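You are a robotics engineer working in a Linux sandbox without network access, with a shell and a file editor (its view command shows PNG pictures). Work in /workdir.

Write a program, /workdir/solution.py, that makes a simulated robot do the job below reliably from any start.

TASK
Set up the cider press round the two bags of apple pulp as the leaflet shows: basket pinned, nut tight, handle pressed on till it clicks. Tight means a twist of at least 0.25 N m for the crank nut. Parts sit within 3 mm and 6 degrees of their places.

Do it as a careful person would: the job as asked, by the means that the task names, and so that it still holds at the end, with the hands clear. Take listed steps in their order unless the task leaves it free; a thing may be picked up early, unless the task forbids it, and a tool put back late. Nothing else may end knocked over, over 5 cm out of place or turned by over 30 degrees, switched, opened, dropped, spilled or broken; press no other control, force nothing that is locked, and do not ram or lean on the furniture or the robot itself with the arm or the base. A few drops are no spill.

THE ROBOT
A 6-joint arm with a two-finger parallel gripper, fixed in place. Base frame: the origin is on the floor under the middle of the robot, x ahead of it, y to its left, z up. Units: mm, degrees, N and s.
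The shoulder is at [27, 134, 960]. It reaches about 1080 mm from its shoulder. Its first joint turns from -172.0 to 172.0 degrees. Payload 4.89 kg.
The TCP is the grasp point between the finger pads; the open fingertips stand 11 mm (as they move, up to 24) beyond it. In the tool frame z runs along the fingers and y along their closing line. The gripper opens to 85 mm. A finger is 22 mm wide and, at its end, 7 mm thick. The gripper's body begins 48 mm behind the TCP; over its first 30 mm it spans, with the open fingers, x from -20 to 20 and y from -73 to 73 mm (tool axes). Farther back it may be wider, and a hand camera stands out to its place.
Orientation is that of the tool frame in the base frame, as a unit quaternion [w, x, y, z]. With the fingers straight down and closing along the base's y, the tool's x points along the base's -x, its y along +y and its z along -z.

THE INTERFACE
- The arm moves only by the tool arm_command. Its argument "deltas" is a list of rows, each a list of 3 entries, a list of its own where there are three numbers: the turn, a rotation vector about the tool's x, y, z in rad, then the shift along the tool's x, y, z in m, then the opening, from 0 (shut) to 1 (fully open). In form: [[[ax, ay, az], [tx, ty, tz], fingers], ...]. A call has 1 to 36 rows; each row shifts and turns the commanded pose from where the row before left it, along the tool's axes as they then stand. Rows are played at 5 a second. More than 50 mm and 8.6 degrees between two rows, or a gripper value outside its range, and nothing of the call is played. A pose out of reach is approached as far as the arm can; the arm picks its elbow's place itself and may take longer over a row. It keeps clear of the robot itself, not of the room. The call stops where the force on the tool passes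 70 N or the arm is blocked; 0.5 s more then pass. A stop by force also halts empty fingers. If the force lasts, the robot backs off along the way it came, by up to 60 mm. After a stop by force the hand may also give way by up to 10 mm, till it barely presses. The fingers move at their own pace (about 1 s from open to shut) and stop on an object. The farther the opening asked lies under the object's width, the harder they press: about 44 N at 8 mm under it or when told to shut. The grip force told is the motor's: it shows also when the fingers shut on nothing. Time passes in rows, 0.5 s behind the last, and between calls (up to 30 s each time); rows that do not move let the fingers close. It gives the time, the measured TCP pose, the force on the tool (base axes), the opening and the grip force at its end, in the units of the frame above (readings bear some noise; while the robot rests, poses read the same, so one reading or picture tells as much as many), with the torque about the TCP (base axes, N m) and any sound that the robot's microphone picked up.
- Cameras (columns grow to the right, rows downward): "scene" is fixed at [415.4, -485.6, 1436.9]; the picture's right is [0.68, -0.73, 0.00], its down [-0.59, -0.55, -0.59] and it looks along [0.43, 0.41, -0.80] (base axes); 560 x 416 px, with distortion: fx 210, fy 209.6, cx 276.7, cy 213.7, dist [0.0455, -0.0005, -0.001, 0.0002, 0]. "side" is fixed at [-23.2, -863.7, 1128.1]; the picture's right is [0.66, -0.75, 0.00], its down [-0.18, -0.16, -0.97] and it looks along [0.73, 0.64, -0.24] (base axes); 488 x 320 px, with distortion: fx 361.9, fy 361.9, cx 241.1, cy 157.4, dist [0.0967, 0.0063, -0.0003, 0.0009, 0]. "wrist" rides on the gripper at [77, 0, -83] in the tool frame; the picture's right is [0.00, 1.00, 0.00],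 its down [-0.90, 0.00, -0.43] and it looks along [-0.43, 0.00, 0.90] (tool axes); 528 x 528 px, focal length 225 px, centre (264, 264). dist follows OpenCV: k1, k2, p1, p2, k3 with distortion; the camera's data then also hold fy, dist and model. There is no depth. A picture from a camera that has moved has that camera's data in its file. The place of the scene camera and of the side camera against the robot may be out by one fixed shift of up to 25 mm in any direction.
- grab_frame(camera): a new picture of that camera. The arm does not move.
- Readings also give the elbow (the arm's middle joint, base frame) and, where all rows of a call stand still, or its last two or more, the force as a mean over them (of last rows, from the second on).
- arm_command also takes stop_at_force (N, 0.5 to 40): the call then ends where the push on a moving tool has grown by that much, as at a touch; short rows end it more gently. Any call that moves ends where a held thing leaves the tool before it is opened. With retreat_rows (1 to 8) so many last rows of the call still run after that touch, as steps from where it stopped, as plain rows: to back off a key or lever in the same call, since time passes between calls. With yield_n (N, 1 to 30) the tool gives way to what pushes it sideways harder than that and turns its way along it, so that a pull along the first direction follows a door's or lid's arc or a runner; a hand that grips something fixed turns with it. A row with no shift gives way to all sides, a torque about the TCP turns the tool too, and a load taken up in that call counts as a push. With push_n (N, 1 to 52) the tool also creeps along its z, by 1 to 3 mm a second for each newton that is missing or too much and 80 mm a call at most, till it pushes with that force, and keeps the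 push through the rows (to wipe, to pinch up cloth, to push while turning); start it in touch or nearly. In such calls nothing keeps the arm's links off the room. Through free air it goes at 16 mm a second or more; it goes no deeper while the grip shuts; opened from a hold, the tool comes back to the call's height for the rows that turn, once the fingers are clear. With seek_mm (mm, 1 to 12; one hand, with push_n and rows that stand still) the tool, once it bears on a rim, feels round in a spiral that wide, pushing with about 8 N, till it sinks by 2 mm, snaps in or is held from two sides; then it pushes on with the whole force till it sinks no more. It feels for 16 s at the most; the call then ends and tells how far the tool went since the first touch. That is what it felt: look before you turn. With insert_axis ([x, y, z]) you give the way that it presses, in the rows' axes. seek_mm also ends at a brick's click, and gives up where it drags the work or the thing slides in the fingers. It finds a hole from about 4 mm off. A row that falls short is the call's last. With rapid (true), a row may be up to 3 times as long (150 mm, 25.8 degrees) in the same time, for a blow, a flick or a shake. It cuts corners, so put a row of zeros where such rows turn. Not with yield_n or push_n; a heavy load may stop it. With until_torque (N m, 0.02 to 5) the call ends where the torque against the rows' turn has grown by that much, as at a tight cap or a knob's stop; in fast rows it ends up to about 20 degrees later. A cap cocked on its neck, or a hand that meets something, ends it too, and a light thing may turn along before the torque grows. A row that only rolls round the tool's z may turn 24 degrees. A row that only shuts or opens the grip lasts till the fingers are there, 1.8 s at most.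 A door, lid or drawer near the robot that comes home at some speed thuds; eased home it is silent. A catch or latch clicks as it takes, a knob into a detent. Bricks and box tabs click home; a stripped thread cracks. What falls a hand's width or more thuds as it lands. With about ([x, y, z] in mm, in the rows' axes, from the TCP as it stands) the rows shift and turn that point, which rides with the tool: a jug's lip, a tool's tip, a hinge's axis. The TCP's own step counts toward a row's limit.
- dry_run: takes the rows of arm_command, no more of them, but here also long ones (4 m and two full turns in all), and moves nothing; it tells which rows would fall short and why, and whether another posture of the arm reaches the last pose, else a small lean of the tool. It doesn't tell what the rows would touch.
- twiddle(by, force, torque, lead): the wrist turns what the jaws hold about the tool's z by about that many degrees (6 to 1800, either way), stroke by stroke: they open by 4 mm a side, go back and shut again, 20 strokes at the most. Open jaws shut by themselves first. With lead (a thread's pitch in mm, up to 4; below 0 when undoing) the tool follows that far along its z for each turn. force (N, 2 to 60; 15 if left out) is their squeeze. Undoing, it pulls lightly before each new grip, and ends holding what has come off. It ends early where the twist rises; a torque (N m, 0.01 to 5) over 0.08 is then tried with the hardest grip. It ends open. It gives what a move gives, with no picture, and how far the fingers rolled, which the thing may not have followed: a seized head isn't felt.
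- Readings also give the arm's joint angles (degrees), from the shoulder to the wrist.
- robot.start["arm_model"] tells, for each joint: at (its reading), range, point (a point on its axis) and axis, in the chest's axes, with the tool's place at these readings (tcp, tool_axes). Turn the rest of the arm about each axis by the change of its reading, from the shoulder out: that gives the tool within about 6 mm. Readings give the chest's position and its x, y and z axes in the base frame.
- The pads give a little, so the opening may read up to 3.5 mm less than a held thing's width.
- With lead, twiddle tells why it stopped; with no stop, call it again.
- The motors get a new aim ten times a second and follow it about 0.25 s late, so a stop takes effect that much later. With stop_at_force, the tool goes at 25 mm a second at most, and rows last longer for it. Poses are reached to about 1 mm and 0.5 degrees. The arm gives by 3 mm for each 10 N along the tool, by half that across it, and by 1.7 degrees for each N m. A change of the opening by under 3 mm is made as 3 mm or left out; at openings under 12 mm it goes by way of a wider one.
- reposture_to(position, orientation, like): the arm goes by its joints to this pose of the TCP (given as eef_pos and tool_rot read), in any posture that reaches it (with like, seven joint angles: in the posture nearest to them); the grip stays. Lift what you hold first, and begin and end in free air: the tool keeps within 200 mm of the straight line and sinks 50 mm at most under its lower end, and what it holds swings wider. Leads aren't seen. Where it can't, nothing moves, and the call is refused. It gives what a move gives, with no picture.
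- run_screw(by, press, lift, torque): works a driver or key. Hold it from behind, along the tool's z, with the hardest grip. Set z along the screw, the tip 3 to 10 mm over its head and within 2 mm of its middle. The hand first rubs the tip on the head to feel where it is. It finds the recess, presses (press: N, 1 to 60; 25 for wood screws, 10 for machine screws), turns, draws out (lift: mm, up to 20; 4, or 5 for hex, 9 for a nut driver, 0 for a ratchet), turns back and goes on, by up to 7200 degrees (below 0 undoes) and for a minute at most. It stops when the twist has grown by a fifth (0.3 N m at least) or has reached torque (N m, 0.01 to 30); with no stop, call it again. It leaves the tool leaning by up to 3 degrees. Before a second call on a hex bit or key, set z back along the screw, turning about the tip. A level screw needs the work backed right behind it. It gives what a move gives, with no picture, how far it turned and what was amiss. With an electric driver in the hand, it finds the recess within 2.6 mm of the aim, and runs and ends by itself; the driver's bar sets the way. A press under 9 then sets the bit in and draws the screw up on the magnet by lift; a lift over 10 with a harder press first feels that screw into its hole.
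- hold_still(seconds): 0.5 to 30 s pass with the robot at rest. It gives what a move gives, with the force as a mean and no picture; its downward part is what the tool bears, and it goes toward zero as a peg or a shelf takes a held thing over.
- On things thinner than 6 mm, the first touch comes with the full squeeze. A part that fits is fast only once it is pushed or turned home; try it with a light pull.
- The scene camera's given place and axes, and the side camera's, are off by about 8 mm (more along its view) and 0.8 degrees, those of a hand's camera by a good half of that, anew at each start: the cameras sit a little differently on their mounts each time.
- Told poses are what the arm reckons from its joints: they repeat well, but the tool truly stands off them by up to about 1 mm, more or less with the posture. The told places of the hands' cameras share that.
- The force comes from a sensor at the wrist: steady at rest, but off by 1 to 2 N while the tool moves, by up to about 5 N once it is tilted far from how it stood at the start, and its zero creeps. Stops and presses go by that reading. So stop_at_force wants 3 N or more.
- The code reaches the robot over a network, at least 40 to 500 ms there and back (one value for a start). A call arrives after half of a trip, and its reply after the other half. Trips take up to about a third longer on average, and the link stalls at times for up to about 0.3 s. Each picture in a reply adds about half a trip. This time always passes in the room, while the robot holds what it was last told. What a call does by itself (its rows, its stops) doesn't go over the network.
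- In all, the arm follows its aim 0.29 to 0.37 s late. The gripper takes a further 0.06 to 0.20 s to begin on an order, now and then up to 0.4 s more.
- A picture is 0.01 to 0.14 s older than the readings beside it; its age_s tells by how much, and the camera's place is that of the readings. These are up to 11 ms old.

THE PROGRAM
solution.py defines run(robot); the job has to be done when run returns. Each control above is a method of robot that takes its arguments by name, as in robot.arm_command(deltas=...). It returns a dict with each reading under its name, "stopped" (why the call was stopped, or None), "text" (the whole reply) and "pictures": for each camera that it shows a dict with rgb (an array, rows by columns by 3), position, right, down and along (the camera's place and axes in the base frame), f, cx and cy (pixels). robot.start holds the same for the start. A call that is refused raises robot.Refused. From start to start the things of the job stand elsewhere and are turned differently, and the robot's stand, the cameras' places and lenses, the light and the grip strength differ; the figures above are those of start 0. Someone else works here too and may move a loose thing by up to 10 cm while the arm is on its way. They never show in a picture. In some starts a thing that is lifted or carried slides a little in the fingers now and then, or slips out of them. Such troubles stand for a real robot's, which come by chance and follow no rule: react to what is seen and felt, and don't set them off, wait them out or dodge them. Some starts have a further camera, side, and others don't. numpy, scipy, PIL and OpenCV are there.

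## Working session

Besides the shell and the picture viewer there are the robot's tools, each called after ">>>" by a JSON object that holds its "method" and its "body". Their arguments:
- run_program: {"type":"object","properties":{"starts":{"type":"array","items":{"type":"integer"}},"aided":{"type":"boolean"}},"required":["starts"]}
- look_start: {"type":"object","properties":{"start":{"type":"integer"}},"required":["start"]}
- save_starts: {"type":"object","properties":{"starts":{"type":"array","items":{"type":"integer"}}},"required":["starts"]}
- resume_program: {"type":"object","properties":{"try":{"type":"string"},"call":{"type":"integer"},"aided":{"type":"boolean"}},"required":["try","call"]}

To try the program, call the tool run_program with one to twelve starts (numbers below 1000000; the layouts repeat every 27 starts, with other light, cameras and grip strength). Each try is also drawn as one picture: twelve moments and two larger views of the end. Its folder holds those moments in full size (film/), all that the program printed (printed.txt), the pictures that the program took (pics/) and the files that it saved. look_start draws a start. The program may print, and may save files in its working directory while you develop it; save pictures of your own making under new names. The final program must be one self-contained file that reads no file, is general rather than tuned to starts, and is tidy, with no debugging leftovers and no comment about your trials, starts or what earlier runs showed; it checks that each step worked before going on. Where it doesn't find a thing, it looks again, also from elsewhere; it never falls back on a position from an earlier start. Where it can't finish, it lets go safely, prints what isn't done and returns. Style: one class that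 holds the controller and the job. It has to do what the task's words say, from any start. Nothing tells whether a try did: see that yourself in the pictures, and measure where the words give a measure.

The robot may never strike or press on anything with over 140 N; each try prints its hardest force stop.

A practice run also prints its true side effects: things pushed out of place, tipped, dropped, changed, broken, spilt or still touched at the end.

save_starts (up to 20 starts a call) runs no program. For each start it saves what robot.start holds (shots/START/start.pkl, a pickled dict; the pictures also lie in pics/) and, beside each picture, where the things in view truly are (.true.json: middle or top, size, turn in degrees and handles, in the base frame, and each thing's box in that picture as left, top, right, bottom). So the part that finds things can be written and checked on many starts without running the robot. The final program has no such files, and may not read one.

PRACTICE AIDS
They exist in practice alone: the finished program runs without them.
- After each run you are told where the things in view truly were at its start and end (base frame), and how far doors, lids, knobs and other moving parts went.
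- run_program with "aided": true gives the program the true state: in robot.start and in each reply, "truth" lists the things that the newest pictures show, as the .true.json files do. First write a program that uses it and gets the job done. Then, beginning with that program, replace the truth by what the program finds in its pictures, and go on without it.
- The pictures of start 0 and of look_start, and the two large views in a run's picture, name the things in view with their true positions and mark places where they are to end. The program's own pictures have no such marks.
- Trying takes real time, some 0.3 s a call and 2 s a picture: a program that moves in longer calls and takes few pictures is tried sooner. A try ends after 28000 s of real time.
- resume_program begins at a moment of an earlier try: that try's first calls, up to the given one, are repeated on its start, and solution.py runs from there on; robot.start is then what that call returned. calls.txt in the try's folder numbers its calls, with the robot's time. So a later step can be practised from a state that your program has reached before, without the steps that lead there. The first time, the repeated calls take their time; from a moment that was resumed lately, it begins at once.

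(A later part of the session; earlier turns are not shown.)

```bash
cd /workdir; cat src/g_handle.py | sed -n 1,330p
```

```text
    # ------------------------------------------------------------ keeping track

    def unseat(self, thing):
        if thing.step is not None:
            thing.step.thing = thing.step = None

    def relocate(self, lost):
        """Looks for things that aren't where they were: first round their last place, then all over."""
        print(f"Looking again for: {', '.join(thing.kind.name for thing in lost)}.")
        NOTE("relocate", [t.kind.name for t in lost])
        point = np.r_[(self.middle if lost[0].pose is None else lost[0].pose[:3, 3])[:2], self.table + 60]
        for thing in lost:
            self.unseat(thing)
            thing.pose = None
        self.jaws = 85.0
        for tries, pics in enumerate(self.search_views(point)):
            self.search(pics, self.kit)
            for thing in lost:
                if thing.pose is None and thing.kind.shape.palette is not None and tries and len(pics) > 1:
                    self.search_anyhow(pics, thing.kind)
            if not any(self.lost(thing.kind.name) for thing in lost):
                NOTE("found", [(tries, apply(inv(self.pan.pose) @ t.pose, t.kind.shape.middle), t.pose[2, :3].round(2)) for t in lost])
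                return
        NOTE("not found")

    def search_views(self, point):
        """Sets of pictures, each taken when the one before hasn't helped."""
        bearing, radius = stance(frame(pointing(0)[:3, :3], point))[:2]
        yield [self.view(bearing + swing, max(380, radius - back), self.table + 290)
               for swing, back in ((-7, 90), (7, 20))]
        yield self.circle(point, 360)
        yield self.circle(apply(self.pan.pose, (0, 0, 100)), 300)
        bearing = heading(self.middle - SHOULDER)
        sweep = ((0, 520, 0), (20, 520, 0), (42, 520, 0), (42, 760, 0), (24, 760, 10), (6, 760, 10))
        for side in (1, -1):
            yield [self.view(bearing + side * swing, reach, self.table + 340, 0, lean) for swing, reach, lean in sweep]

    def confirm(self, thing, pic):
        """Checks in a picture that the thing and its loose neighbours lie where they were; finds them again if not."""
        paint(pic, self.table, self.middle)
        lost = []
        for other in [thing] + [t for t in self.things[1:] if t is not thing and t.pose is not None and t.step is None]:
            if other.kind.name != "leaflet" and distance(other.pose, thing.pose) < 250:
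                shape, scene = other.kind.shape, self.scene(other)
                pose, quality, count = fit([pic], shape, other.pose, ON_TABLE, scene, (5, 4, 3, 3))
                merit = quality * paint_match([pic], shape, pose, scene)
                NOTE("confirm", other.kind.name, "%.2f %.2f" % (quality, merit), count, "%.1f" % gap(shape, pose, other.pose))
                if other is thing and merit > 0.2 and quality > 0.33 and gap(shape, pose, thing.pose) < 5:
                    thing.pose = pose
                elif other is thing or (count > 0.15 * len(shape.points) and merit < 0.12):
                    lost.append(other)
        if lost:
            self.relocate(lost)
        return not lost

    def regard(self, pic):
        """Finds how the held thing sits in the fingers; tells whether it has slid."""
        thing, axes = self.held, self.tool[:3, :3]
        shape, scene, before = thing.kind.shape, self.scene(thing), self.tool @ thing.gripped
        sight = np.r_[unit(apply(before, shape.middle) - pic.pose[:3, 3]), 0, 0, 0]
        depth, pads = 180 * np.outer(sight, sight), self.tool @ shift(0, 0, fingertip(thing.width) - 6)
        firm, loose = freedom((1, 0.4, 1), (0.7, 1, 0.7), axes) + depth, freedom((2, 0.5, 2), (1.5, 4, 1.5), axes)
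        slim = thing.kind.name in ("pin", "handle", "block")
        if slim:  # one picture tells little of a slim thing's distance and swing
            firm = loose = freedom((1.5, 0.4, 1.5), (0.3, 0.3, 0.3), axes) + depth
        pose, quality, _ = refit([pic], shape, before, firm, loose, scene)
        if quality < 0.75 * thing.quality and not slim:
            ways = product((0, 4, 9), (0, -8, 8, -18, 18), (0, -4, 4) if shape.radius > 55 else (0,))
            guesses = [raised(pads @ turn("y", swing) @ turn("z", spin) @ inv(pads) @ before, -sink)
                       for sink, swing, spin in ways]
            pose, quality, _ = refit([pic], shape, before, firm, loose, scene, guesses)
        change = inv(pads) @ pose @ inv(before) @ pads
        NOTE("in hand %.2f (%.2f; %d)" % (quality, thing.quality, 0), _, change[:3, 3], np.degrees(Rotation.from_matrix(change[:3, :3]).as_rotvec()))
        if quality < 0.3:
            return False
        thing.pose, thing.in_hand, thing.quality = pose, inv(self.tool) @ pose, quality
        slid = distance(change, np.eye(4)) > 2.2 or angle_between(change, np.eye(4)) > 4
        if slid:
            thing.gripped = thing.in_hand
        return slid

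    def follow(self, base, pics):
        """Refits the pan or a stand; tells whether it may still be there."""
        shape, stiffness = base.kind.shape, freedom((1, 1, 0.1), (0.05, 0.05, 1))
        pose, quality, count = fit(pics, shape, base.pose, stiffness, self.scene(base), (4, 3, 2, 2))
        NOTE(base.kind.name, "%.2f" % quality, count, (inv(base.pose) @ pose)[:3, 3], "%.2f" % heading((inv(base.pose) @ pose)[:, 0]))
        if quality > 0.3 and count > 0.1 * len(shape.points):
            self.carry_along(base, pose)
        return quality > 0.2 or count < 40

    def follow_mates(self, goal, pic):
        """Refits the parts that the held one has to fit into."""
        for mate in self.mates(goal):
            stiffness = freedom((0.7, 0.7, 0.1), (0.05, 0.05, 1))
            pose, quality, count = fit([pic], mate.kind.shape, mate.pose, stiffness, self.scene(mate), (4, 3, 2, 2))
            NOTE("mate %.2f" % quality, count, pose[:2, 3] - mate.pose[:2, 3], "%.1f" % angle_between(pose, mate.pose))
            if quality > 0.28 and count > 80:
                mate.pose = levelled(pose, mate.pose[2, 3])

    def refit_pan(self, pics, guesses):
        """Fits the pan from each of the guesses and keeps the best."""
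        shape = self.pan.kind.shape
        for pic in pics:
            paint(pic, self.table, self.middle)
        fits = [fit(pics, shape, guess, ON_TABLE, (), (10, 7, 5, 3)) for guess in guesses]
        NOTE("turned", np.array([100 * t[1] * (1 + paint_match(pics, shape, t[0], ())) for t in fits[:24]]).round())
        self.carry_along(self.pan, max(fits, key=lambda f: f[1] * (1 + paint_match(pics, shape, f[0], ())))[0])

    def carry_along(self, base, pose):
        """Notes a new pose of the pan or a stand; the parts on the pan go with it."""
        before, base.pose = base.pose, levelled(pose, self.table)
        for thing in self.things:
            if base is self.pan and thing.step is not None and thing is not self.held:
                thing.pose = base.pose @ inv(before) @ thing.pose

    def misfit(self, step):
        """A step's part's offset from its place, and the angle by which it is turned or tilted."""
        off, shape = inv(self.place_of(step)) @ step.thing.pose, step.thing.kind.shape
        period = 180 if step.kind == "block" else 360
        spin = 0 if shape.round or step.kind == "nut" else wrapped(heading(off[:, 0]), period)
        return apply(off, shape.middle) - shape.middle, max(abs(spin), np.degrees(np.arccos(min(1, off[2, 2]))))

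    def is_within(self, step, play):
        """Whether a step's part is within so many mm of its place, and twice as many degrees."""
        offset, angle = self.misfit(step)
        return np.linalg.norm(offset) < play and angle < 2 * play

    def inspect(self, step):
        """Refits a part that has been let go at its place; gives the fit's merit."""
        thing, pic = step.thing, self.look()
        self.follow(self.pan, [pic])
        paint(pic, self.table, self.middle)
        shape, scene = thing.kind.shape, self.scene(thing)
        guess = levelled(thing.pose, self.place_of(step)[2, 3])
        stiffness = freedom((0.7, 0.7, 4) if step.kind in ("pin", "handle") else (2, 2, 0.5), (1, 1, 3))
        thing.pose, quality, count = refit([pic], shape, guess, stiffness, stiffness, scene)
        merit = quality * paint_match([pic], shape, thing.pose, scene)
        NOTE("misfit", step.label, "%.2f %.2f" % (quality, merit), count, *self.misfit(step))
        return merit if count > 20 else 0.2

    def audit(self):
        """Looks at the press from several sides. A part that has left its place is loose again."""
        NOTE("audit")
        self.jaws = 85.0
        pics = self.circle(apply(self.pan.pose, (0, 0, 90)), 280)
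        if not self.follow(self.pan, pics):
            self.refit_pan(pics[:2], [shift(x, y, 0) @ self.pan.pose
                                      for x, y in product(range(-108, 109, 18), repeat=2)])
            self.refit_pan(pics, [self.pan.pose @ spin for spin in SPINS[:3] + SPINS[-2:]])
        firm, loose, lost = freedom((1, 1, 0.3), (0.3, 0.3, 1)), freedom((4, 4, 2), (3, 3, 8)), []
        for step in [s for s in self.steps[:-2] if s.thing is not None]:
            thing = step.thing
            pose, quality, count = refit(pics, thing.kind.shape, thing.pose, firm, loose, self.scene(thing))
            if count > 0.3 * len(thing.kind.shape.points):
                thing.pose = pose if quality > 0.35 else thing.pose
                NOTE("audited", step.label, "%.2f %.2f" % (quality, count / len(thing.kind.shape.points)), *self.misfit(step))
                if quality < 0.22:
                    lost.append(thing)
                elif not self.is_within(step, step.leeway + 0.7):
                    NOTE("AMISS", step.label)
                    self.unseat(thing)
        if lost:
            self.relocate(lost)

    # ------------------------------------------------------------ handling

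    def take(self, thing, grasp):
        """Shuts the fingers on a thing; tells whether they hold it."""
        self.jaws = 85.0
        self.travel(self.above(thing.pose @ grasp.tool, 55))
        if not self.confirm(thing, self.look()):
            return False
        tool, shape = thing.pose @ grasp.tool, thing.kind.shape
        self.set_jaws(grasp.opening)
        self.glide(raised(tool, min(30, self.aim[2, 3] - tool[2, 3])))
        if self.feel(tool, 6, 2.4) or self.tool[2, 3] < tool[2, 3] + 2:
            stiffness = freedom((1, 1, 0.1), (0.05, 0.05, 2))
            pose, quality, count = fit([self.look()], shape, thing.pose, stiffness, self.scene(thing), (5, 4, 3, 3))
            NOTE("at grasp %.2f" % quality, count, pose[:3, 3] - thing.pose[:3, 3], "%.1f" % angle_between(pose, thing.pose), "tool off", (inv(tool) @ self.tool)[:3, 3])
            if count < 8:  # hidden from here: the width between the fingers has to tell
                pose, quality = thing.pose, 0.5
            if quality > 0.2 and gap(shape, pose, thing.pose) < 4:
                self.set_jaws(grasp.width - (4 if thing.kind.name == "bag" else 9))
                NOTE("width", grasp.width, self.reply["opening"])
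                if abs(self.reply["opening"] - grasp.width) < 3:
                    self.unseat(thing)
                    thing.in_hand = thing.gripped = squared(inv(self.tool) @ pose @ grasp.tool) @ grasp.in_hand
                    thing.pose, thing.planned = self.tool @ thing.in_hand, grasp.in_hand
                    self.held, thing.width, thing.quality = thing, grasp.width, quality
                    return True
                self.set_jaws(grasp.opening)
        NOTE("MISSED")
        thing.misses.append(grasp.tool)
        self.glide(self.above(tool, 55))
        return False

    def lift(self):
        """Lifts the held thing clear, after drawing it from under the pan's rim if need be.
        Tells whether it is still held well enough to be carried."""
        thing = self.held
        pads, before = shift(0, 0, fingertip(thing.width) - 6), thing.in_hand
        while self.under_pan(thing):
            out = towards(heading(apply(thing.pose, thing.kind.shape.middle) - self.pan.pose[:3, 3]))
            NOTE("from under the pan")
            if not self.feel(shift(*12 * out[:2], 0.5) @ self.aim, 8, 0):
                break
            thing.pose = self.aim @ thing.in_hand
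        self.glide(self.above(self.aim, 15), 8)
        self.regard(self.look())
        slid = inv(pads) @ thing.in_hand @ inv(before) @ pads
        most = 2.2 if thing.kind.name == "pin" else 3.5
        return distance(slid, np.eye(4)) < most and angle_between(slid, np.eye(4)) < 9

    def approach(self, goal):
        """Carries the held thing over its goal; gives the landing chosen, or None if there is none."""
        thing = self.held
        landing = self.best_landing(thing, thing.in_hand, thing.width, goal)[1]
        if landing is None and gap(thing.kind.shape, thing.in_hand, thing.planned) < 3:
            landing = self.best_landing(thing, thing.planned, thing.width, goal)[1]
        NOTE("no landing") if landing is None else NOTE("landing", landing[:3, 3], "%.0f" % np.degrees(np.arccos(min(1, landing[2, 2]))))
        if landing is not None:
            tool = self.place_of(goal) @ landing @ inv(thing.in_hand)
            self.travel(self.above(tool, max(3, goal.mouth + 5 - landing[2, 3])))
        return landing

    def bring(self, goal):
        """Carries the held thing to its goal and lowers it in; tells whether it got down."""
        thing, base, landing = self.held, self.pan if goal.kind else goal.base, self.approach(goal)
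        offsets = [(0, 0)] * 2 + [r * towards(a + 45 * k)[:2]
                                  for k, r in enumerate((1.3, 2.4)) for a in (0, 180, 90, 270)]
        touches = []
        for _ in range(16):
            if landing is None or not offsets:
                break
            pic = self.look()
            slid = self.regard(pic)
            if base is not None and not self.follow(base, [pic]):
                NOTE("BASE GONE")
                base.pose = base.pose if base is self.pan else None
                break
            if slid and goal.mouth == PIN_SHAFT:
                break
            if slid:
                landing = self.approach(goal)
                continue
            self.follow_mates(goal, pic)
            tool = shift(*offsets[0], 0) @ self.place_of(goal) @ landing @ inv(thing.in_hand)
            height, low = self.aim[2, 3] - tool[2, 3], max(3, goal.mouth + 5 - landing[2, 3])
            self.glide(raised(tool, height))
            if height > low + 12 and self.feel(raised(tool, low), 6, 0):
                continue
            if height <= low + 12:
                self.feel(raised(tool, -0.7), 5, 4)
            NOTE("lowered", np.array(offsets[0]), self.tool[:3, 3] - tool[:3, 3])
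            early = max(goal.early, 11 - landing[2, 3]) if goal.mouth == PIN_SHAFT else goal.early
            if goal.kind == "handle":  # it may hang lower than it seems: then the drop from the peg's top tells
                early = max(early, min(touches, default=0) - 6)
            touches.append(self.tool[2, 3] - tool[2, 3])
            if touches[-1] < early:
                if goal.kind in ("bag", "black half", "red half", "board", "block") and landing[2, 2] > 0.999:
                    self.centre(goal, landing)
                return True
            self.play(between(self.aim, raised(self.aim, 4), 2))
            offsets.pop(0)
        self.glide(self.above(self.aim, 5), 8)
        return False

    def centre(self, step, landing):
        """Looks at the held thing where it has come down, and slides it onto its landing."""
        thing, pic = self.held, self.look()
        self.follow(self.pan, [pic])
        target, stiffness = self.place_of(step) @ landing, freedom((1.5, 1.5, 0.3), (0.5, 0.5, 2))
        guess = levelled(thing.pose, target[2, 3])
        pose, quality, count = fit([pic], thing.kind.shape, guess, stiffness, self.scene(thing), (5, 3, 3, 2, 2))
        pose = levelled(pose, target[2, 3]) if quality > 0.3 and count > 50 else guess
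        thing.in_hand = inv(self.tool) @ pose
        NOTE("centre %.2f" % quality, count, (inv(target) @ guess)[:2, 3], (inv(target) @ pose)[:2, 3], "%.1f %.1f" % (heading((inv(target) @ guess)[:, 0]), heading((inv(target) @ pose)[:, 0])))
        for _ in range(3):
            now = levelled(self.tool @ thing.in_hand, target[2, 3])
            if not 0.9 < gap(thing.kind.shape, now, target) < 8:
                break
            if not self.play([raised(target @ inv(now) @ self.aim, 0.4)] * 2, stop_at_force=5):
                break
        NOTE("centred", _, (inv(target) @ self.tool @ thing.in_hand)[:3, 3], "%.1f" % heading((inv(target) @ self.tool @ thing.in_hand)[:, 0]))

    def let_go(self):
        """Opens the fingers a little and takes the hand away; backward first if one finger is under the thing."""
        thing, self.held = self.held, None
        thing.pose = self.tool @ thing.in_hand
        self.set_jaws(max(14, thing.width + 6))
        self.glide(self.aim @ shift(0, 0, -30) if abs(self.aim[2, 1]) > 0.3 else raised(self.aim, 20), 5)
        self.glide(self.above(self.aim, 25))
        self.set_jaws(85)

    def leave_at(self, stop):
        """Lets go of the held thing at a stopover, and notes how it then lies."""
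        thing = self.held
        self.let_go()
        if stop.base is not None:
            thing.pose = shift(*stop.base.pose[:2, 3], self.place_of(stop)[2, 3]) @ turn("z", heading(thing.pose[:, 0]))
        elif stop.label == "tipped":
            self.relocate([thing])
        else:
            thing.pose = resting(thing.kind, thing.pose, self.table)

    def set_aside(self, *stops):
        """Puts the held thing on the table: at one of these stops if it can, else on a free spot."""
        thing = self.held
        for stops_for in (lambda _: stops, self.table_stops, self.tipping_stops):
            costed = [(self.best_landing(thing, thing.in_hand, thing.width, stop)[0], stop)
                      for stop in stops_for(thing)]
            for cost, stop in sorted(costed, key=lambda c: c[0])[:2]:
                if np.isfinite(cost) and self.bring(stop):
                    self.leave_at(stop)
                    return
        raise self.Unfinished(f"there is no place to put the {thing.kind.name} down")

    def shove(self, tool, push, force):
        """Sets the spread fingertips down and moves them sideways with at most this force; gives how far they got."""
        gone = np.zeros(3)
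        self.set_jaws(SPREAD)
        if self.feel(tool, 6, 2.4):
            self.feel(shift(*push) @ tool, force, 0)
            gone[:2] = self.tool[:2, 3] - tool[:2, 3]
            self.glide(shift(*-3 * unit(push)) @ self.aim)
        self.glide(self.above(self.aim, 55))
        return gone

    def slide_pan(self, thing):
```

```bash
cd /workdir; python3 dev/final.py; cp solution.py tmp/final_046.py; rm -rf tmp/src_046; cp -r src tmp/src_046; grep -c NOTE solution.py; awk 'length>120' solution.py | wc -l; python3 -m pyflakes solution.py 2>&1 | head
```

```text
unused globals set()
longest lines [120, 120, 120, 120, 120, 120, 120, 119, 119, 119, 119, 119] lines 2101 over120 0
0
0
python3.13: No module named pyflakes
```

>>> {"method": "run_program", "body": {"starts": [186,188,189,190,191,192,193]}}

```text
start 186: the program ran to its end; ended at 836 s after 464 calls; force stops 0; side effects: none; picture: runs/046_start186/film.png
truly, at the start (base frame, mm): press pan middle [434.0, -576.0, 820.0], turned -128.0 degrees; drain grid middle [338.0, -737.0, 746.0], turned -135.0 degrees; apple pulp bag middle [517.0, -412.0, 761.0], turned 123.0 degrees; apple pulp bag middle [17.0, -729.0, 761.0], turned 141.0 degrees; black basket half middle [696.0, -468.0, 770.0], turned -131.0 degrees; red basket half middle [378.0, -310.0, 770.0], turned 77.0 degrees; basket pin middle [590.0, -323.0, 743.0], turned 157.0 degrees; basket pin middle [587.0, -106.0, 743.0], turned 134.0 degrees; pressing board middle [151.0, -601.0, 750.0], turned -128.0 degrees; pressing board middle [200.0, -827.0, 750.0], turned -40.0 degrees; press block middle [79.0, -577.0, 747.0], turned -52.0 degrees; press block middle [43.0, -872.0, 747.0], turned -29.0 degrees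; thrust plate middle [694.0, -270.0, 745.0], turned -44.0 degrees; crank nut middle [378.0, -892.0, 750.0], turned -67.0 degrees; crank handle middle [242.0, -472.0, 746.0], turned -136.0 degrees
truly, at the end (base frame, mm): press pan middle [434.0, -576.0, 820.0], turned -128.0 degrees; drain grid middle [444.0, -584.0, 782.0], turned -81.0 degrees; apple pulp bag middle [466.0, -601.0, 805.0], turned -127.0 degrees; apple pulp bag middle [420.0, -566.0, 805.0], turned 53.0 degrees; black basket half middle [468.0, -602.0, 806.0], turned -128.0 degrees; red basket half middle [419.0, -564.0, 806.0], turned 52.0 degrees; basket pin middle [493.0, -518.0, 823.0], turned -41.0 degrees; basket pin middle [393.0, -648.0, 823.0], turned -9.0 degrees; pressing board middle [467.0, -602.0, 846.0], turned -128.0 degrees; pressing board middle [420.0, -565.0, 846.0], turned 53.0 degrees; press block middle [427.0, -606.0, 857.0], turned 52.0 degrees; press block middle [461.0, -561.0, 857.0], turned 52.0 degrees; thrust plate middle [443.0, -583.0, 879.0], turned -83.0 degrees; crank nut middle [451.0, -584.0, 904.0], turned -5.0 degrees; crank handle middle [491.0, -587.0, 927.0], turned -122.0 degrees
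Looking again for: bag.
The pin has slipped out of the fingers.
Looking again for: pin.
The crank nut is tightened to 0.52 N m.
The press is set up: basket pinned, nut tight, handle clicked on.

start 188: the program ran to its end; ended at 774 s after 452 calls; force stops 0; side effects: none; picture: runs/046_start188/film.png
truly, at the start (base frame, mm): press pan middle [787.0, -50.0, 820.0], turned -90.0 degrees; drain grid middle [849.0, -232.0, 746.0], turned -4.0 degrees; apple pulp bag middle [867.0, 114.0, 761.0], turned 170.0 degrees; apple pulp bag middle [812.0, -507.0, 761.0], turned -4.0 degrees; black basket half middle [825.0, 341.0, 770.0], turned 44.0 degrees; red basket half middle [613.0, 43.0, 770.0], turned -85.0 degrees; basket pin middle [723.0, 204.0, 743.0], turned 44.0 degrees; basket pin middle [622.0, 383.0, 743.0], turned -133.0 degrees; pressing board middle [630.0, -226.0, 750.0], turned -70.0 degrees; pressing board middle [728.0, -245.0, 750.0], turned 93.0 degrees; press block middle [993.0, -308.0, 747.0], turned -52.0 degrees; press block middle [653.0, -360.0, 747.0], turned 39.0 degrees; thrust plate middle [625.0, 218.0, 745.0], turned 169.0 degrees; crank nut middle [707.0, -494.0, 750.0], turned -79.0 degrees; crank handle middle [576.0, -448.0, 746.0], turned -114.0 degrees
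truly, at the end (base frame, mm): press pan middle [787.0, -50.0, 820.0], turned -90.0 degrees; drain grid middle [799.0, -49.0, 782.0], turned 25.0 degrees; apple pulp bag middle [828.0, -48.0, 805.0], turned -89.0 degrees; apple pulp bag middle [770.0, -49.0, 805.0], turned 91.0 degrees; black basket half middle [831.0, -49.0, 806.0], turned -90.0 degrees; red basket half middle [769.0, -48.0, 806.0], turned 89.0 degrees; basket pin middle [800.0, 34.0, 823.0], turned 1.0 degrees; basket pin middle [799.0, -131.0, 823.0], turned -178.0 degrees; pressing board middle [830.0, -50.0, 846.0], turned -90.0 degrees; pressing board middle [769.0, -50.0, 846.0], turned 90.0 degrees; press block middle [799.0, -79.0, 857.0], turned -91.0 degrees; press block middle [799.0, -22.0, 857.0], turned 90.0 degrees; thrust plate middle [800.0, -49.0, 879.0], turned 142.0 degrees; crank nut middle [806.0, -53.0, 904.0], turned -27.0 degrees; crank handle middle [842.0, -71.0, 927.0], turned -87.0 degrees
The crank nut is tightened to 0.42 N m.
The press is set up: basket pinned, nut tight, handle clicked on.

start 189: the program ran to its end; ended at 883 s after 454 calls; force stops 0; side effects: none; picture: runs/046_start189/film.png
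truly, at the start (base frame, mm): press pan middle [787.0, -200.0, 820.0], turned -90.0 degrees; drain grid middle [859.0, -389.0, 746.0], turned -81.0 degrees; apple pulp bag middle [789.0, -32.0, 761.0], turned -83.0 degrees; apple pulp bag middle [630.0, -417.0, 761.0], turned 109.0 degrees; black basket half middle [941.0, 35.0, 770.0], turned -86.0 degrees; red basket half middle [663.0, 24.0, 770.0], turned 113.0 degrees; basket pin middle [699.0, 224.0, 743.0], turned 65.0 degrees; basket pin middle [638.0, -122.0, 743.0], turned 89.0 degrees; pressing board middle [612.0, -233.0, 750.0], turned 107.0 degrees; pressing board middle [733.0, -386.0, 750.0], turned 73.0 degrees; press block middle [844.0, -682.0, 747.0], turned 65.0 degrees; press block middle [709.0, -611.0, 747.0], turned -10.0 degrees; thrust plate middle [887.0, 264.0, 745.0], turned 100.0 degrees; crank nut middle [762.0, -508.0, 750.0], turned -180.0 degrees; crank handle middle [965.0, -284.0, 746.0], turned 57.0 degrees
truly, at the end (base frame, mm): press pan middle [787.0, -200.0, 820.0], turned -90.0 degrees; drain grid middle [800.0, -200.0, 782.0], turned -22.0 degrees; apple pulp bag middle [829.0, -200.0, 805.0], turned -90.0 degrees; apple pulp bag middle [770.0, -200.0, 805.0], turned 90.0 degrees; black basket half middle [831.0, -199.0, 806.0], turned -89.0 degrees; red basket half middle [769.0, -201.0, 806.0], turned 91.0 degrees; basket pin middle [798.0, -118.0, 823.0], turned 15.0 degrees; basket pin middle [801.0, -282.0, 823.0], turned -162.0 degrees; pressing board middle [829.0, -200.0, 846.0], turned -90.0 degrees; pressing board middle [769.0, -200.0, 846.0], turned 89.0 degrees; press block middle [799.0, -228.0, 857.0], turned 90.0 degrees; press block middle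 [800.0, -172.0, 857.0], turned 90.0 degrees; thrust plate middle [799.0, -200.0, 879.0], turned 54.0 degrees; crank nut middle [796.0, -206.0, 904.0], turned -123.0 degrees; crank handle middle [774.0, -239.0, 927.0], turned 146.0 degrees
The crank nut is tightened to 0.43 N m.
The press is set up: basket pinned, nut tight, handle clicked on.

start 190: the program ran to its end; ended at 902 s after 435 calls; force stops 0; side effects: none; picture: runs/046_start190/film.png
truly, at the start (base frame, mm): press pan middle [605.0, 460.0, 820.0], turned -44.0 degrees; drain grid middle [821.0, 376.0, 746.0], turned 58.0 degrees; apple pulp bag middle [442.0, 548.0, 761.0], turned 30.0 degrees; apple pulp bag middle [792.0, 94.0, 761.0], turned -169.0 degrees; black basket half middle [516.0, 730.0, 770.0], turned 125.0 degrees; red basket half middle [223.0, 577.0, 770.0], turned 88.0 degrees; basket pin middle [325.0, 497.0, 743.0], turned 115.0 degrees; basket pin middle [387.0, 358.0, 743.0], turned 96.0 degrees; pressing board middle [614.0, 215.0, 750.0], turned -50.0 degrees; pressing board middle [682.0, 291.0, 750.0], turned 131.0 degrees; press block middle [724.0, 170.0, 747.0], turned -29.0 degrees; press block middle [521.0, 291.0, 747.0], turned -96.0 degrees; thrust plate middle [375.0, 842.0, 745.0], turned -17.0 degrees; crank nut middle [920.0, 457.0, 750.0], turned 146.0 degrees; crank handle middle [570.0, 155.0, 746.0], turned -156.0 degrees
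truly, at the end (base frame, mm): press pan middle [605.0, 459.0, 820.0], turned -44.0 degrees; drain grid middle [614.0, 470.0, 782.0], turned 117.0 degrees; apple pulp bag middle [634.0, 489.0, 805.0], turned -45.0 degrees; apple pulp bag middle [593.0, 449.0, 805.0], turned 137.0 degrees; black basket half middle [635.0, 491.0, 806.0], turned -44.0 degrees; red basket half middle [592.0, 446.0, 806.0], turned 136.0 degrees; basket pin middle [554.0, 525.0, 823.0], turned 56.0 degrees; basket pin middle [672.0, 412.0, 823.0], turned -156.0 degrees; pressing board middle [634.0, 490.0, 846.0], turned -44.0 degrees; pressing board middle [593.0, 447.0, 846.0], turned 136.0 degrees; press block middle [634.0, 449.0, 857.0], turned -44.0 degrees; press block middle [593.0, 488.0, 857.0], turned -43.0 degrees; thrust plate middle [614.0, 469.0, 879.0], turned -46.0 degrees; crank nut middle [616.0, 462.0, 904.0], turned -75.0 degrees; crank handle middle [626.0, 423.0, 927.0], turned -155.0 degrees
The crank nut is tightened to 0.43 N m.
The press is set up: basket pinned, nut tight, handle clicked on.

start 191: the program ran to its end; ended at 853 s after 465 calls; force stops 0; side effects: none; picture: runs/046_start191/film.png
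truly, at the start (base frame, mm): press pan middle [451.0, -521.0, 820.0], turned -135.0 degrees; drain grid middle [425.0, -745.0, 746.0], turned 40.0 degrees; apple pulp bag middle [589.0, -365.0, 761.0], turned -147.0 degrees; apple pulp bag middle [29.0, -722.0, 761.0], turned -12.0 degrees; black basket half middle [656.0, -432.0, 770.0], turned -135.0 degrees; red basket half middle [492.0, -264.0, 770.0], turned 63.0 degrees; basket pin middle [752.0, -458.0, 743.0], turned 35.0 degrees; basket pin middle [634.0, -281.0, 743.0], turned 60.0 degrees; pressing board middle [187.0, -561.0, 750.0], turned -112.0 degrees; pressing board middle [266.0, -641.0, 750.0], turned 31.0 degrees; press block middle [133.0, -652.0, 747.0], turned -139.0 degrees; press block middle [174.0, -771.0, 747.0], turned 49.0 degrees; thrust plate middle [825.0, -354.0, 745.0], turned 34.0 degrees; crank nut middle [313.0, -867.0, 750.0], turned -125.0 degrees; crank handle middle [268.0, -753.0, 746.0], turned 81.0 degrees
truly, at the end (base frame, mm): press pan middle [451.0, -521.0, 820.0], turned -135.0 degrees; drain grid middle [460.0, -530.0, 782.0], turned 115.0 degrees; apple pulp bag middle [480.0, -551.0, 805.0], turned -135.0 degrees; apple pulp bag middle [440.0, -510.0, 805.0], turned 45.0 degrees; black basket half middle [482.0, -552.0, 806.0], turned -135.0 degrees; red basket half middle [438.0, -508.0, 806.0], turned 45.0 degrees; basket pin middle [401.0, -588.0, 823.0], turned 141.0 degrees; basket pin middle [518.0, -472.0, 823.0], turned -28.0 degrees; pressing board middle [481.0, -551.0, 846.0], turned -135.0 degrees; pressing board middle [438.0, -509.0, 846.0], turned 45.0 degrees; press block middle [480.0, -510.0, 857.0], turned -135.0 degrees; press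 block middle [440.0, -549.0, 857.0], turned 45.0 degrees; thrust plate middle [460.0, -530.0, 879.0], turned 3.0 degrees; crank nut middle [466.0, -529.0, 904.0], turned 10.0 degrees; crank handle middle [506.0, -522.0, 927.0], turned 115.0 degrees
The crank nut is tightened to 0.51 N m.
The press is set up: basket pinned, nut tight, handle clicked on.

start 192: the program ran to its end; ended at 879 s after 488 calls; force stops 0; side effects: none; picture: runs/046_start192/film.png
truly, at the start (base frame, mm): press pan middle [749.0, -182.0, 820.0], turned -96.0 degrees; drain grid middle [849.0, -376.0, 746.0], turned -173.0 degrees; apple pulp bag middle [689.0, 1.0, 761.0], turned -90.0 degrees; apple pulp bag middle [742.0, -680.0, 761.0], turned 106.0 degrees; black basket half middle [852.0, 207.0, 770.0], turned 102.0 degrees; red basket half middle [528.0, -63.0, 770.0], turned 116.0 degrees; basket pin middle [817.0, 30.0, 743.0], turned 17.0 degrees; basket pin middle [691.0, 138.0, 743.0], turned 149.0 degrees; pressing board middle [520.0, -350.0, 750.0], turned 78.0 degrees; pressing board middle [692.0, -342.0, 750.0], turned 178.0 degrees; press block middle [601.0, -477.0, 747.0], turned 126.0 degrees; press block middle [896.0, -558.0, 747.0], turned 168.0 degrees; thrust plate middle [567.0, 270.0, 745.0], turned -163.0 degrees; crank nut middle [762.0, -489.0, 750.0], turned 178.0 degrees; crank handle middle [552.0, -253.0, 746.0], turned 27.0 degrees
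truly, at the end (base frame, mm): press pan middle [749.0, -182.0, 820.0], turned -96.0 degrees; drain grid middle [761.0, -184.0, 782.0], turned -102.0 degrees; apple pulp bag middle [791.0, -186.0, 805.0], turned -97.0 degrees; apple pulp bag middle [733.0, -180.0, 805.0], turned 83.0 degrees; black basket half middle [792.0, -186.0, 806.0], turned -96.0 degrees; red basket half middle [731.0, -180.0, 806.0], turned 84.0 degrees; basket pin middle [771.0, -101.0, 823.0], turned -13.0 degrees; basket pin middle [753.0, -265.0, 823.0], turned 20.0 degrees; pressing board middle [732.0, -181.0, 846.0], turned 84.0 degrees; pressing board middle [792.0, -187.0, 846.0], turned -97.0 degrees; press block middle [764.0, -155.0, 857.0], turned 84.0 degrees; press block middle [758.0, -211.0, 857.0], turned -96.0 degrees; thrust plate middle [761.0, -182.0, 879.0], turned 160.0 degrees; crank nut middle [761.0, -190.0, 904.0], turned -98.0 degrees; crank handle middle [755.0, -230.0, 927.0], turned 144.0 degrees
The pin has slipped out of the fingers.
Looking again for: pin.
The crank nut is tightened to 0.43 N m.
The press is set up: basket pinned, nut tight, handle clicked on.

start 193: the program ran to its end; ended at 878 s after 495 calls; force stops 0; side effects: none; picture: runs/046_start193/film.png
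truly, at the start (base frame, mm): press pan middle [513.0, 582.0, 820.0], turned -46.0 degrees; drain grid middle [693.0, 517.0, 746.0], turned -48.0 degrees; apple pulp bag middle [375.0, 704.0, 761.0], turned -44.0 degrees; apple pulp bag middle [806.0, 260.0, 761.0], turned -28.0 degrees; black basket half middle [430.0, 796.0, 770.0], turned -41.0 degrees; red basket half middle [288.0, 648.0, 770.0], turned 133.0 degrees; basket pin middle [301.0, 843.0, 743.0], turned 154.0 degrees; basket pin middle [256.0, 794.0, 743.0], turned -32.0 degrees; pressing board middle [658.0, 248.0, 750.0], turned -35.0 degrees; pressing board middle [617.0, 408.0, 750.0], turned 126.0 degrees; press block middle [413.0, 441.0, 747.0], turned -83.0 degrees; press block middle [541.0, 351.0, 747.0], turned -147.0 degrees; thrust plate middle [156.0, 854.0, 745.0], turned -35.0 degrees; crank nut middle [891.0, 547.0, 750.0], turned 77.0 degrees; crank handle middle [640.0, 675.0, 746.0], turned -139.0 degrees
truly, at the end (base frame, mm): press pan middle [513.0, 582.0, 820.0], turned -46.0 degrees; drain grid middle [523.0, 591.0, 782.0], turned -18.0 degrees; apple pulp bag middle [501.0, 570.0, 805.0], turned 137.0 degrees; apple pulp bag middle [544.0, 611.0, 805.0], turned -46.0 degrees; black basket half middle [544.0, 611.0, 806.0], turned -46.0 degrees; red basket half middle [500.0, 568.0, 806.0], turned 134.0 degrees; basket pin middle [580.0, 531.0, 823.0], turned -137.0 degrees; basket pin middle [465.0, 648.0, 823.0], turned 51.0 degrees; pressing board middle [544.0, 610.0, 846.0], turned -46.0 degrees; pressing board middle [501.0, 570.0, 846.0], turned 134.0 degrees; press block middle [502.0, 610.0, 857.0], turned -46.0 degrees; press block middle [542.0, 569.0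, 857.0], turned -47.0 degrees; thrust plate middle [522.0, 591.0, 879.0], turned -69.0 degrees; crank nut middle [523.0, 598.0, 904.0], turned 88.0 degrees; crank handle middle [524.0, 638.0, 927.0], turned -130.0 degrees
The crank nut is tightened to 0.44 N m.
The press is set up: basket pinned, nut tight, handle clicked on.
```

```bash
cd /workdir; cat > tmp/e.txt <<'E'
186|434 -576 820 -128|444 -584 782 -81|466 -601 805 -127|420 -566 805 53|468 -602 806 -128|419 -564 806 52|493 -518 823 -41|393 -648 823 -9|467 -602 846 -128|420 -565 846 53|427 -606 857 52|461 -561 857 52|443 -583 879 -83|451 -584 904 -5|491 -587 927 -122
188|787 -50 820 -90|799 -49 782 25|828 -48 805 -89|770 -49 805 91|831 -49 806 -90|769 -48 806 89|800 34 823 1|799 -131 823 -178|830 -50 846 -90|769 -50 846 90|799 -79 857 -91|799 -22 857 90|800 -49 879 142|806 -53 904 -27|842 -71 927 -87
189|787 -200 820 -90|800 -200 782 -22|829 -200 805 -90|770 -200 805 90|831 -199 806 -89|769 -201 806 91|798 -118 823 15|801 -282 823 -162|829 -200 846 -90|769 -200 846 89|799 -228 857 90|800 -172 857 90|799 -200 879 54|796 -206 904 -123|774 -239 927 146
190|605 459 820 -44|614 470 782 117|634 489 805 -45|593 449 805 137|635 491 806 -44|592 446 806 136|554 525 823 56|672 412 823 -156|634 490 846 -44|593 447 846 136|634 449 857 -44|593 488 857 -43|614 469 879 -46|616 462 904 -75|626 423 927 -155
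191|451 -521 820 -135|460 -530 782 115|480 -551 805 -135|440 -510 805 45|482 -552 806 -135|438 -508 806 45|401 -588 823 141|518 -472 823 -28|481 -551 846 -135|438 -509 846 45|480 -510 857 -135|440 -549 857 45|460 -530 879 3|466 -529 904 10|506 -522 927 115
192|749 -182 820 -96|761 -184 782 -102|791 -186 805 -97|733 -180 805 83|792 -186 806 -96|731 -180 806 84|771 -101 823 -13|753 -265 823 20|732 -181 846 84|792 -187 846 -97|764 -155 857 84|758 -211 857 -96|761 -182 879 160|761 -190 904 -98|755 -230 927 144
193|513 582 820 -46|523 591 782 -18|501 570 805 137|544 611 805 -46|544 611 806 -46|500 568 806 134|580 531 823 -137|465 648 823 51|544 610 846 -46|501 570 846 134|502 610 857 -46|542 569 857 -47|522 591 879 -69|523 598 904 88|524 638 927 -130
E
python3 dev/judge.py < tmp/e.txt; cat tmp/e.txt >> dev/ends.txt
```

```text
186 worst pin 2.0, plate 1.4, handle 1.4 | angle 1 OK
188 worst bag 2.2, red 2.0, pin 1.8 | angle 1 OK
189 worst pin 1.8, handle 1.3, pin 1.2 | angle 1 OK
190 worst bag 1.9, grid 1.8, pin 1.4 | angle 1 OK
191 worst handle 1.4, pin 0.9, block 0.9 | angle 0 OK
192 worst plate 1.5, grid 1.0, pin 0.9 | angle 1 OK
193 worst pin 2.0, block 1.8, board 1.7 | angle 3 OK
```

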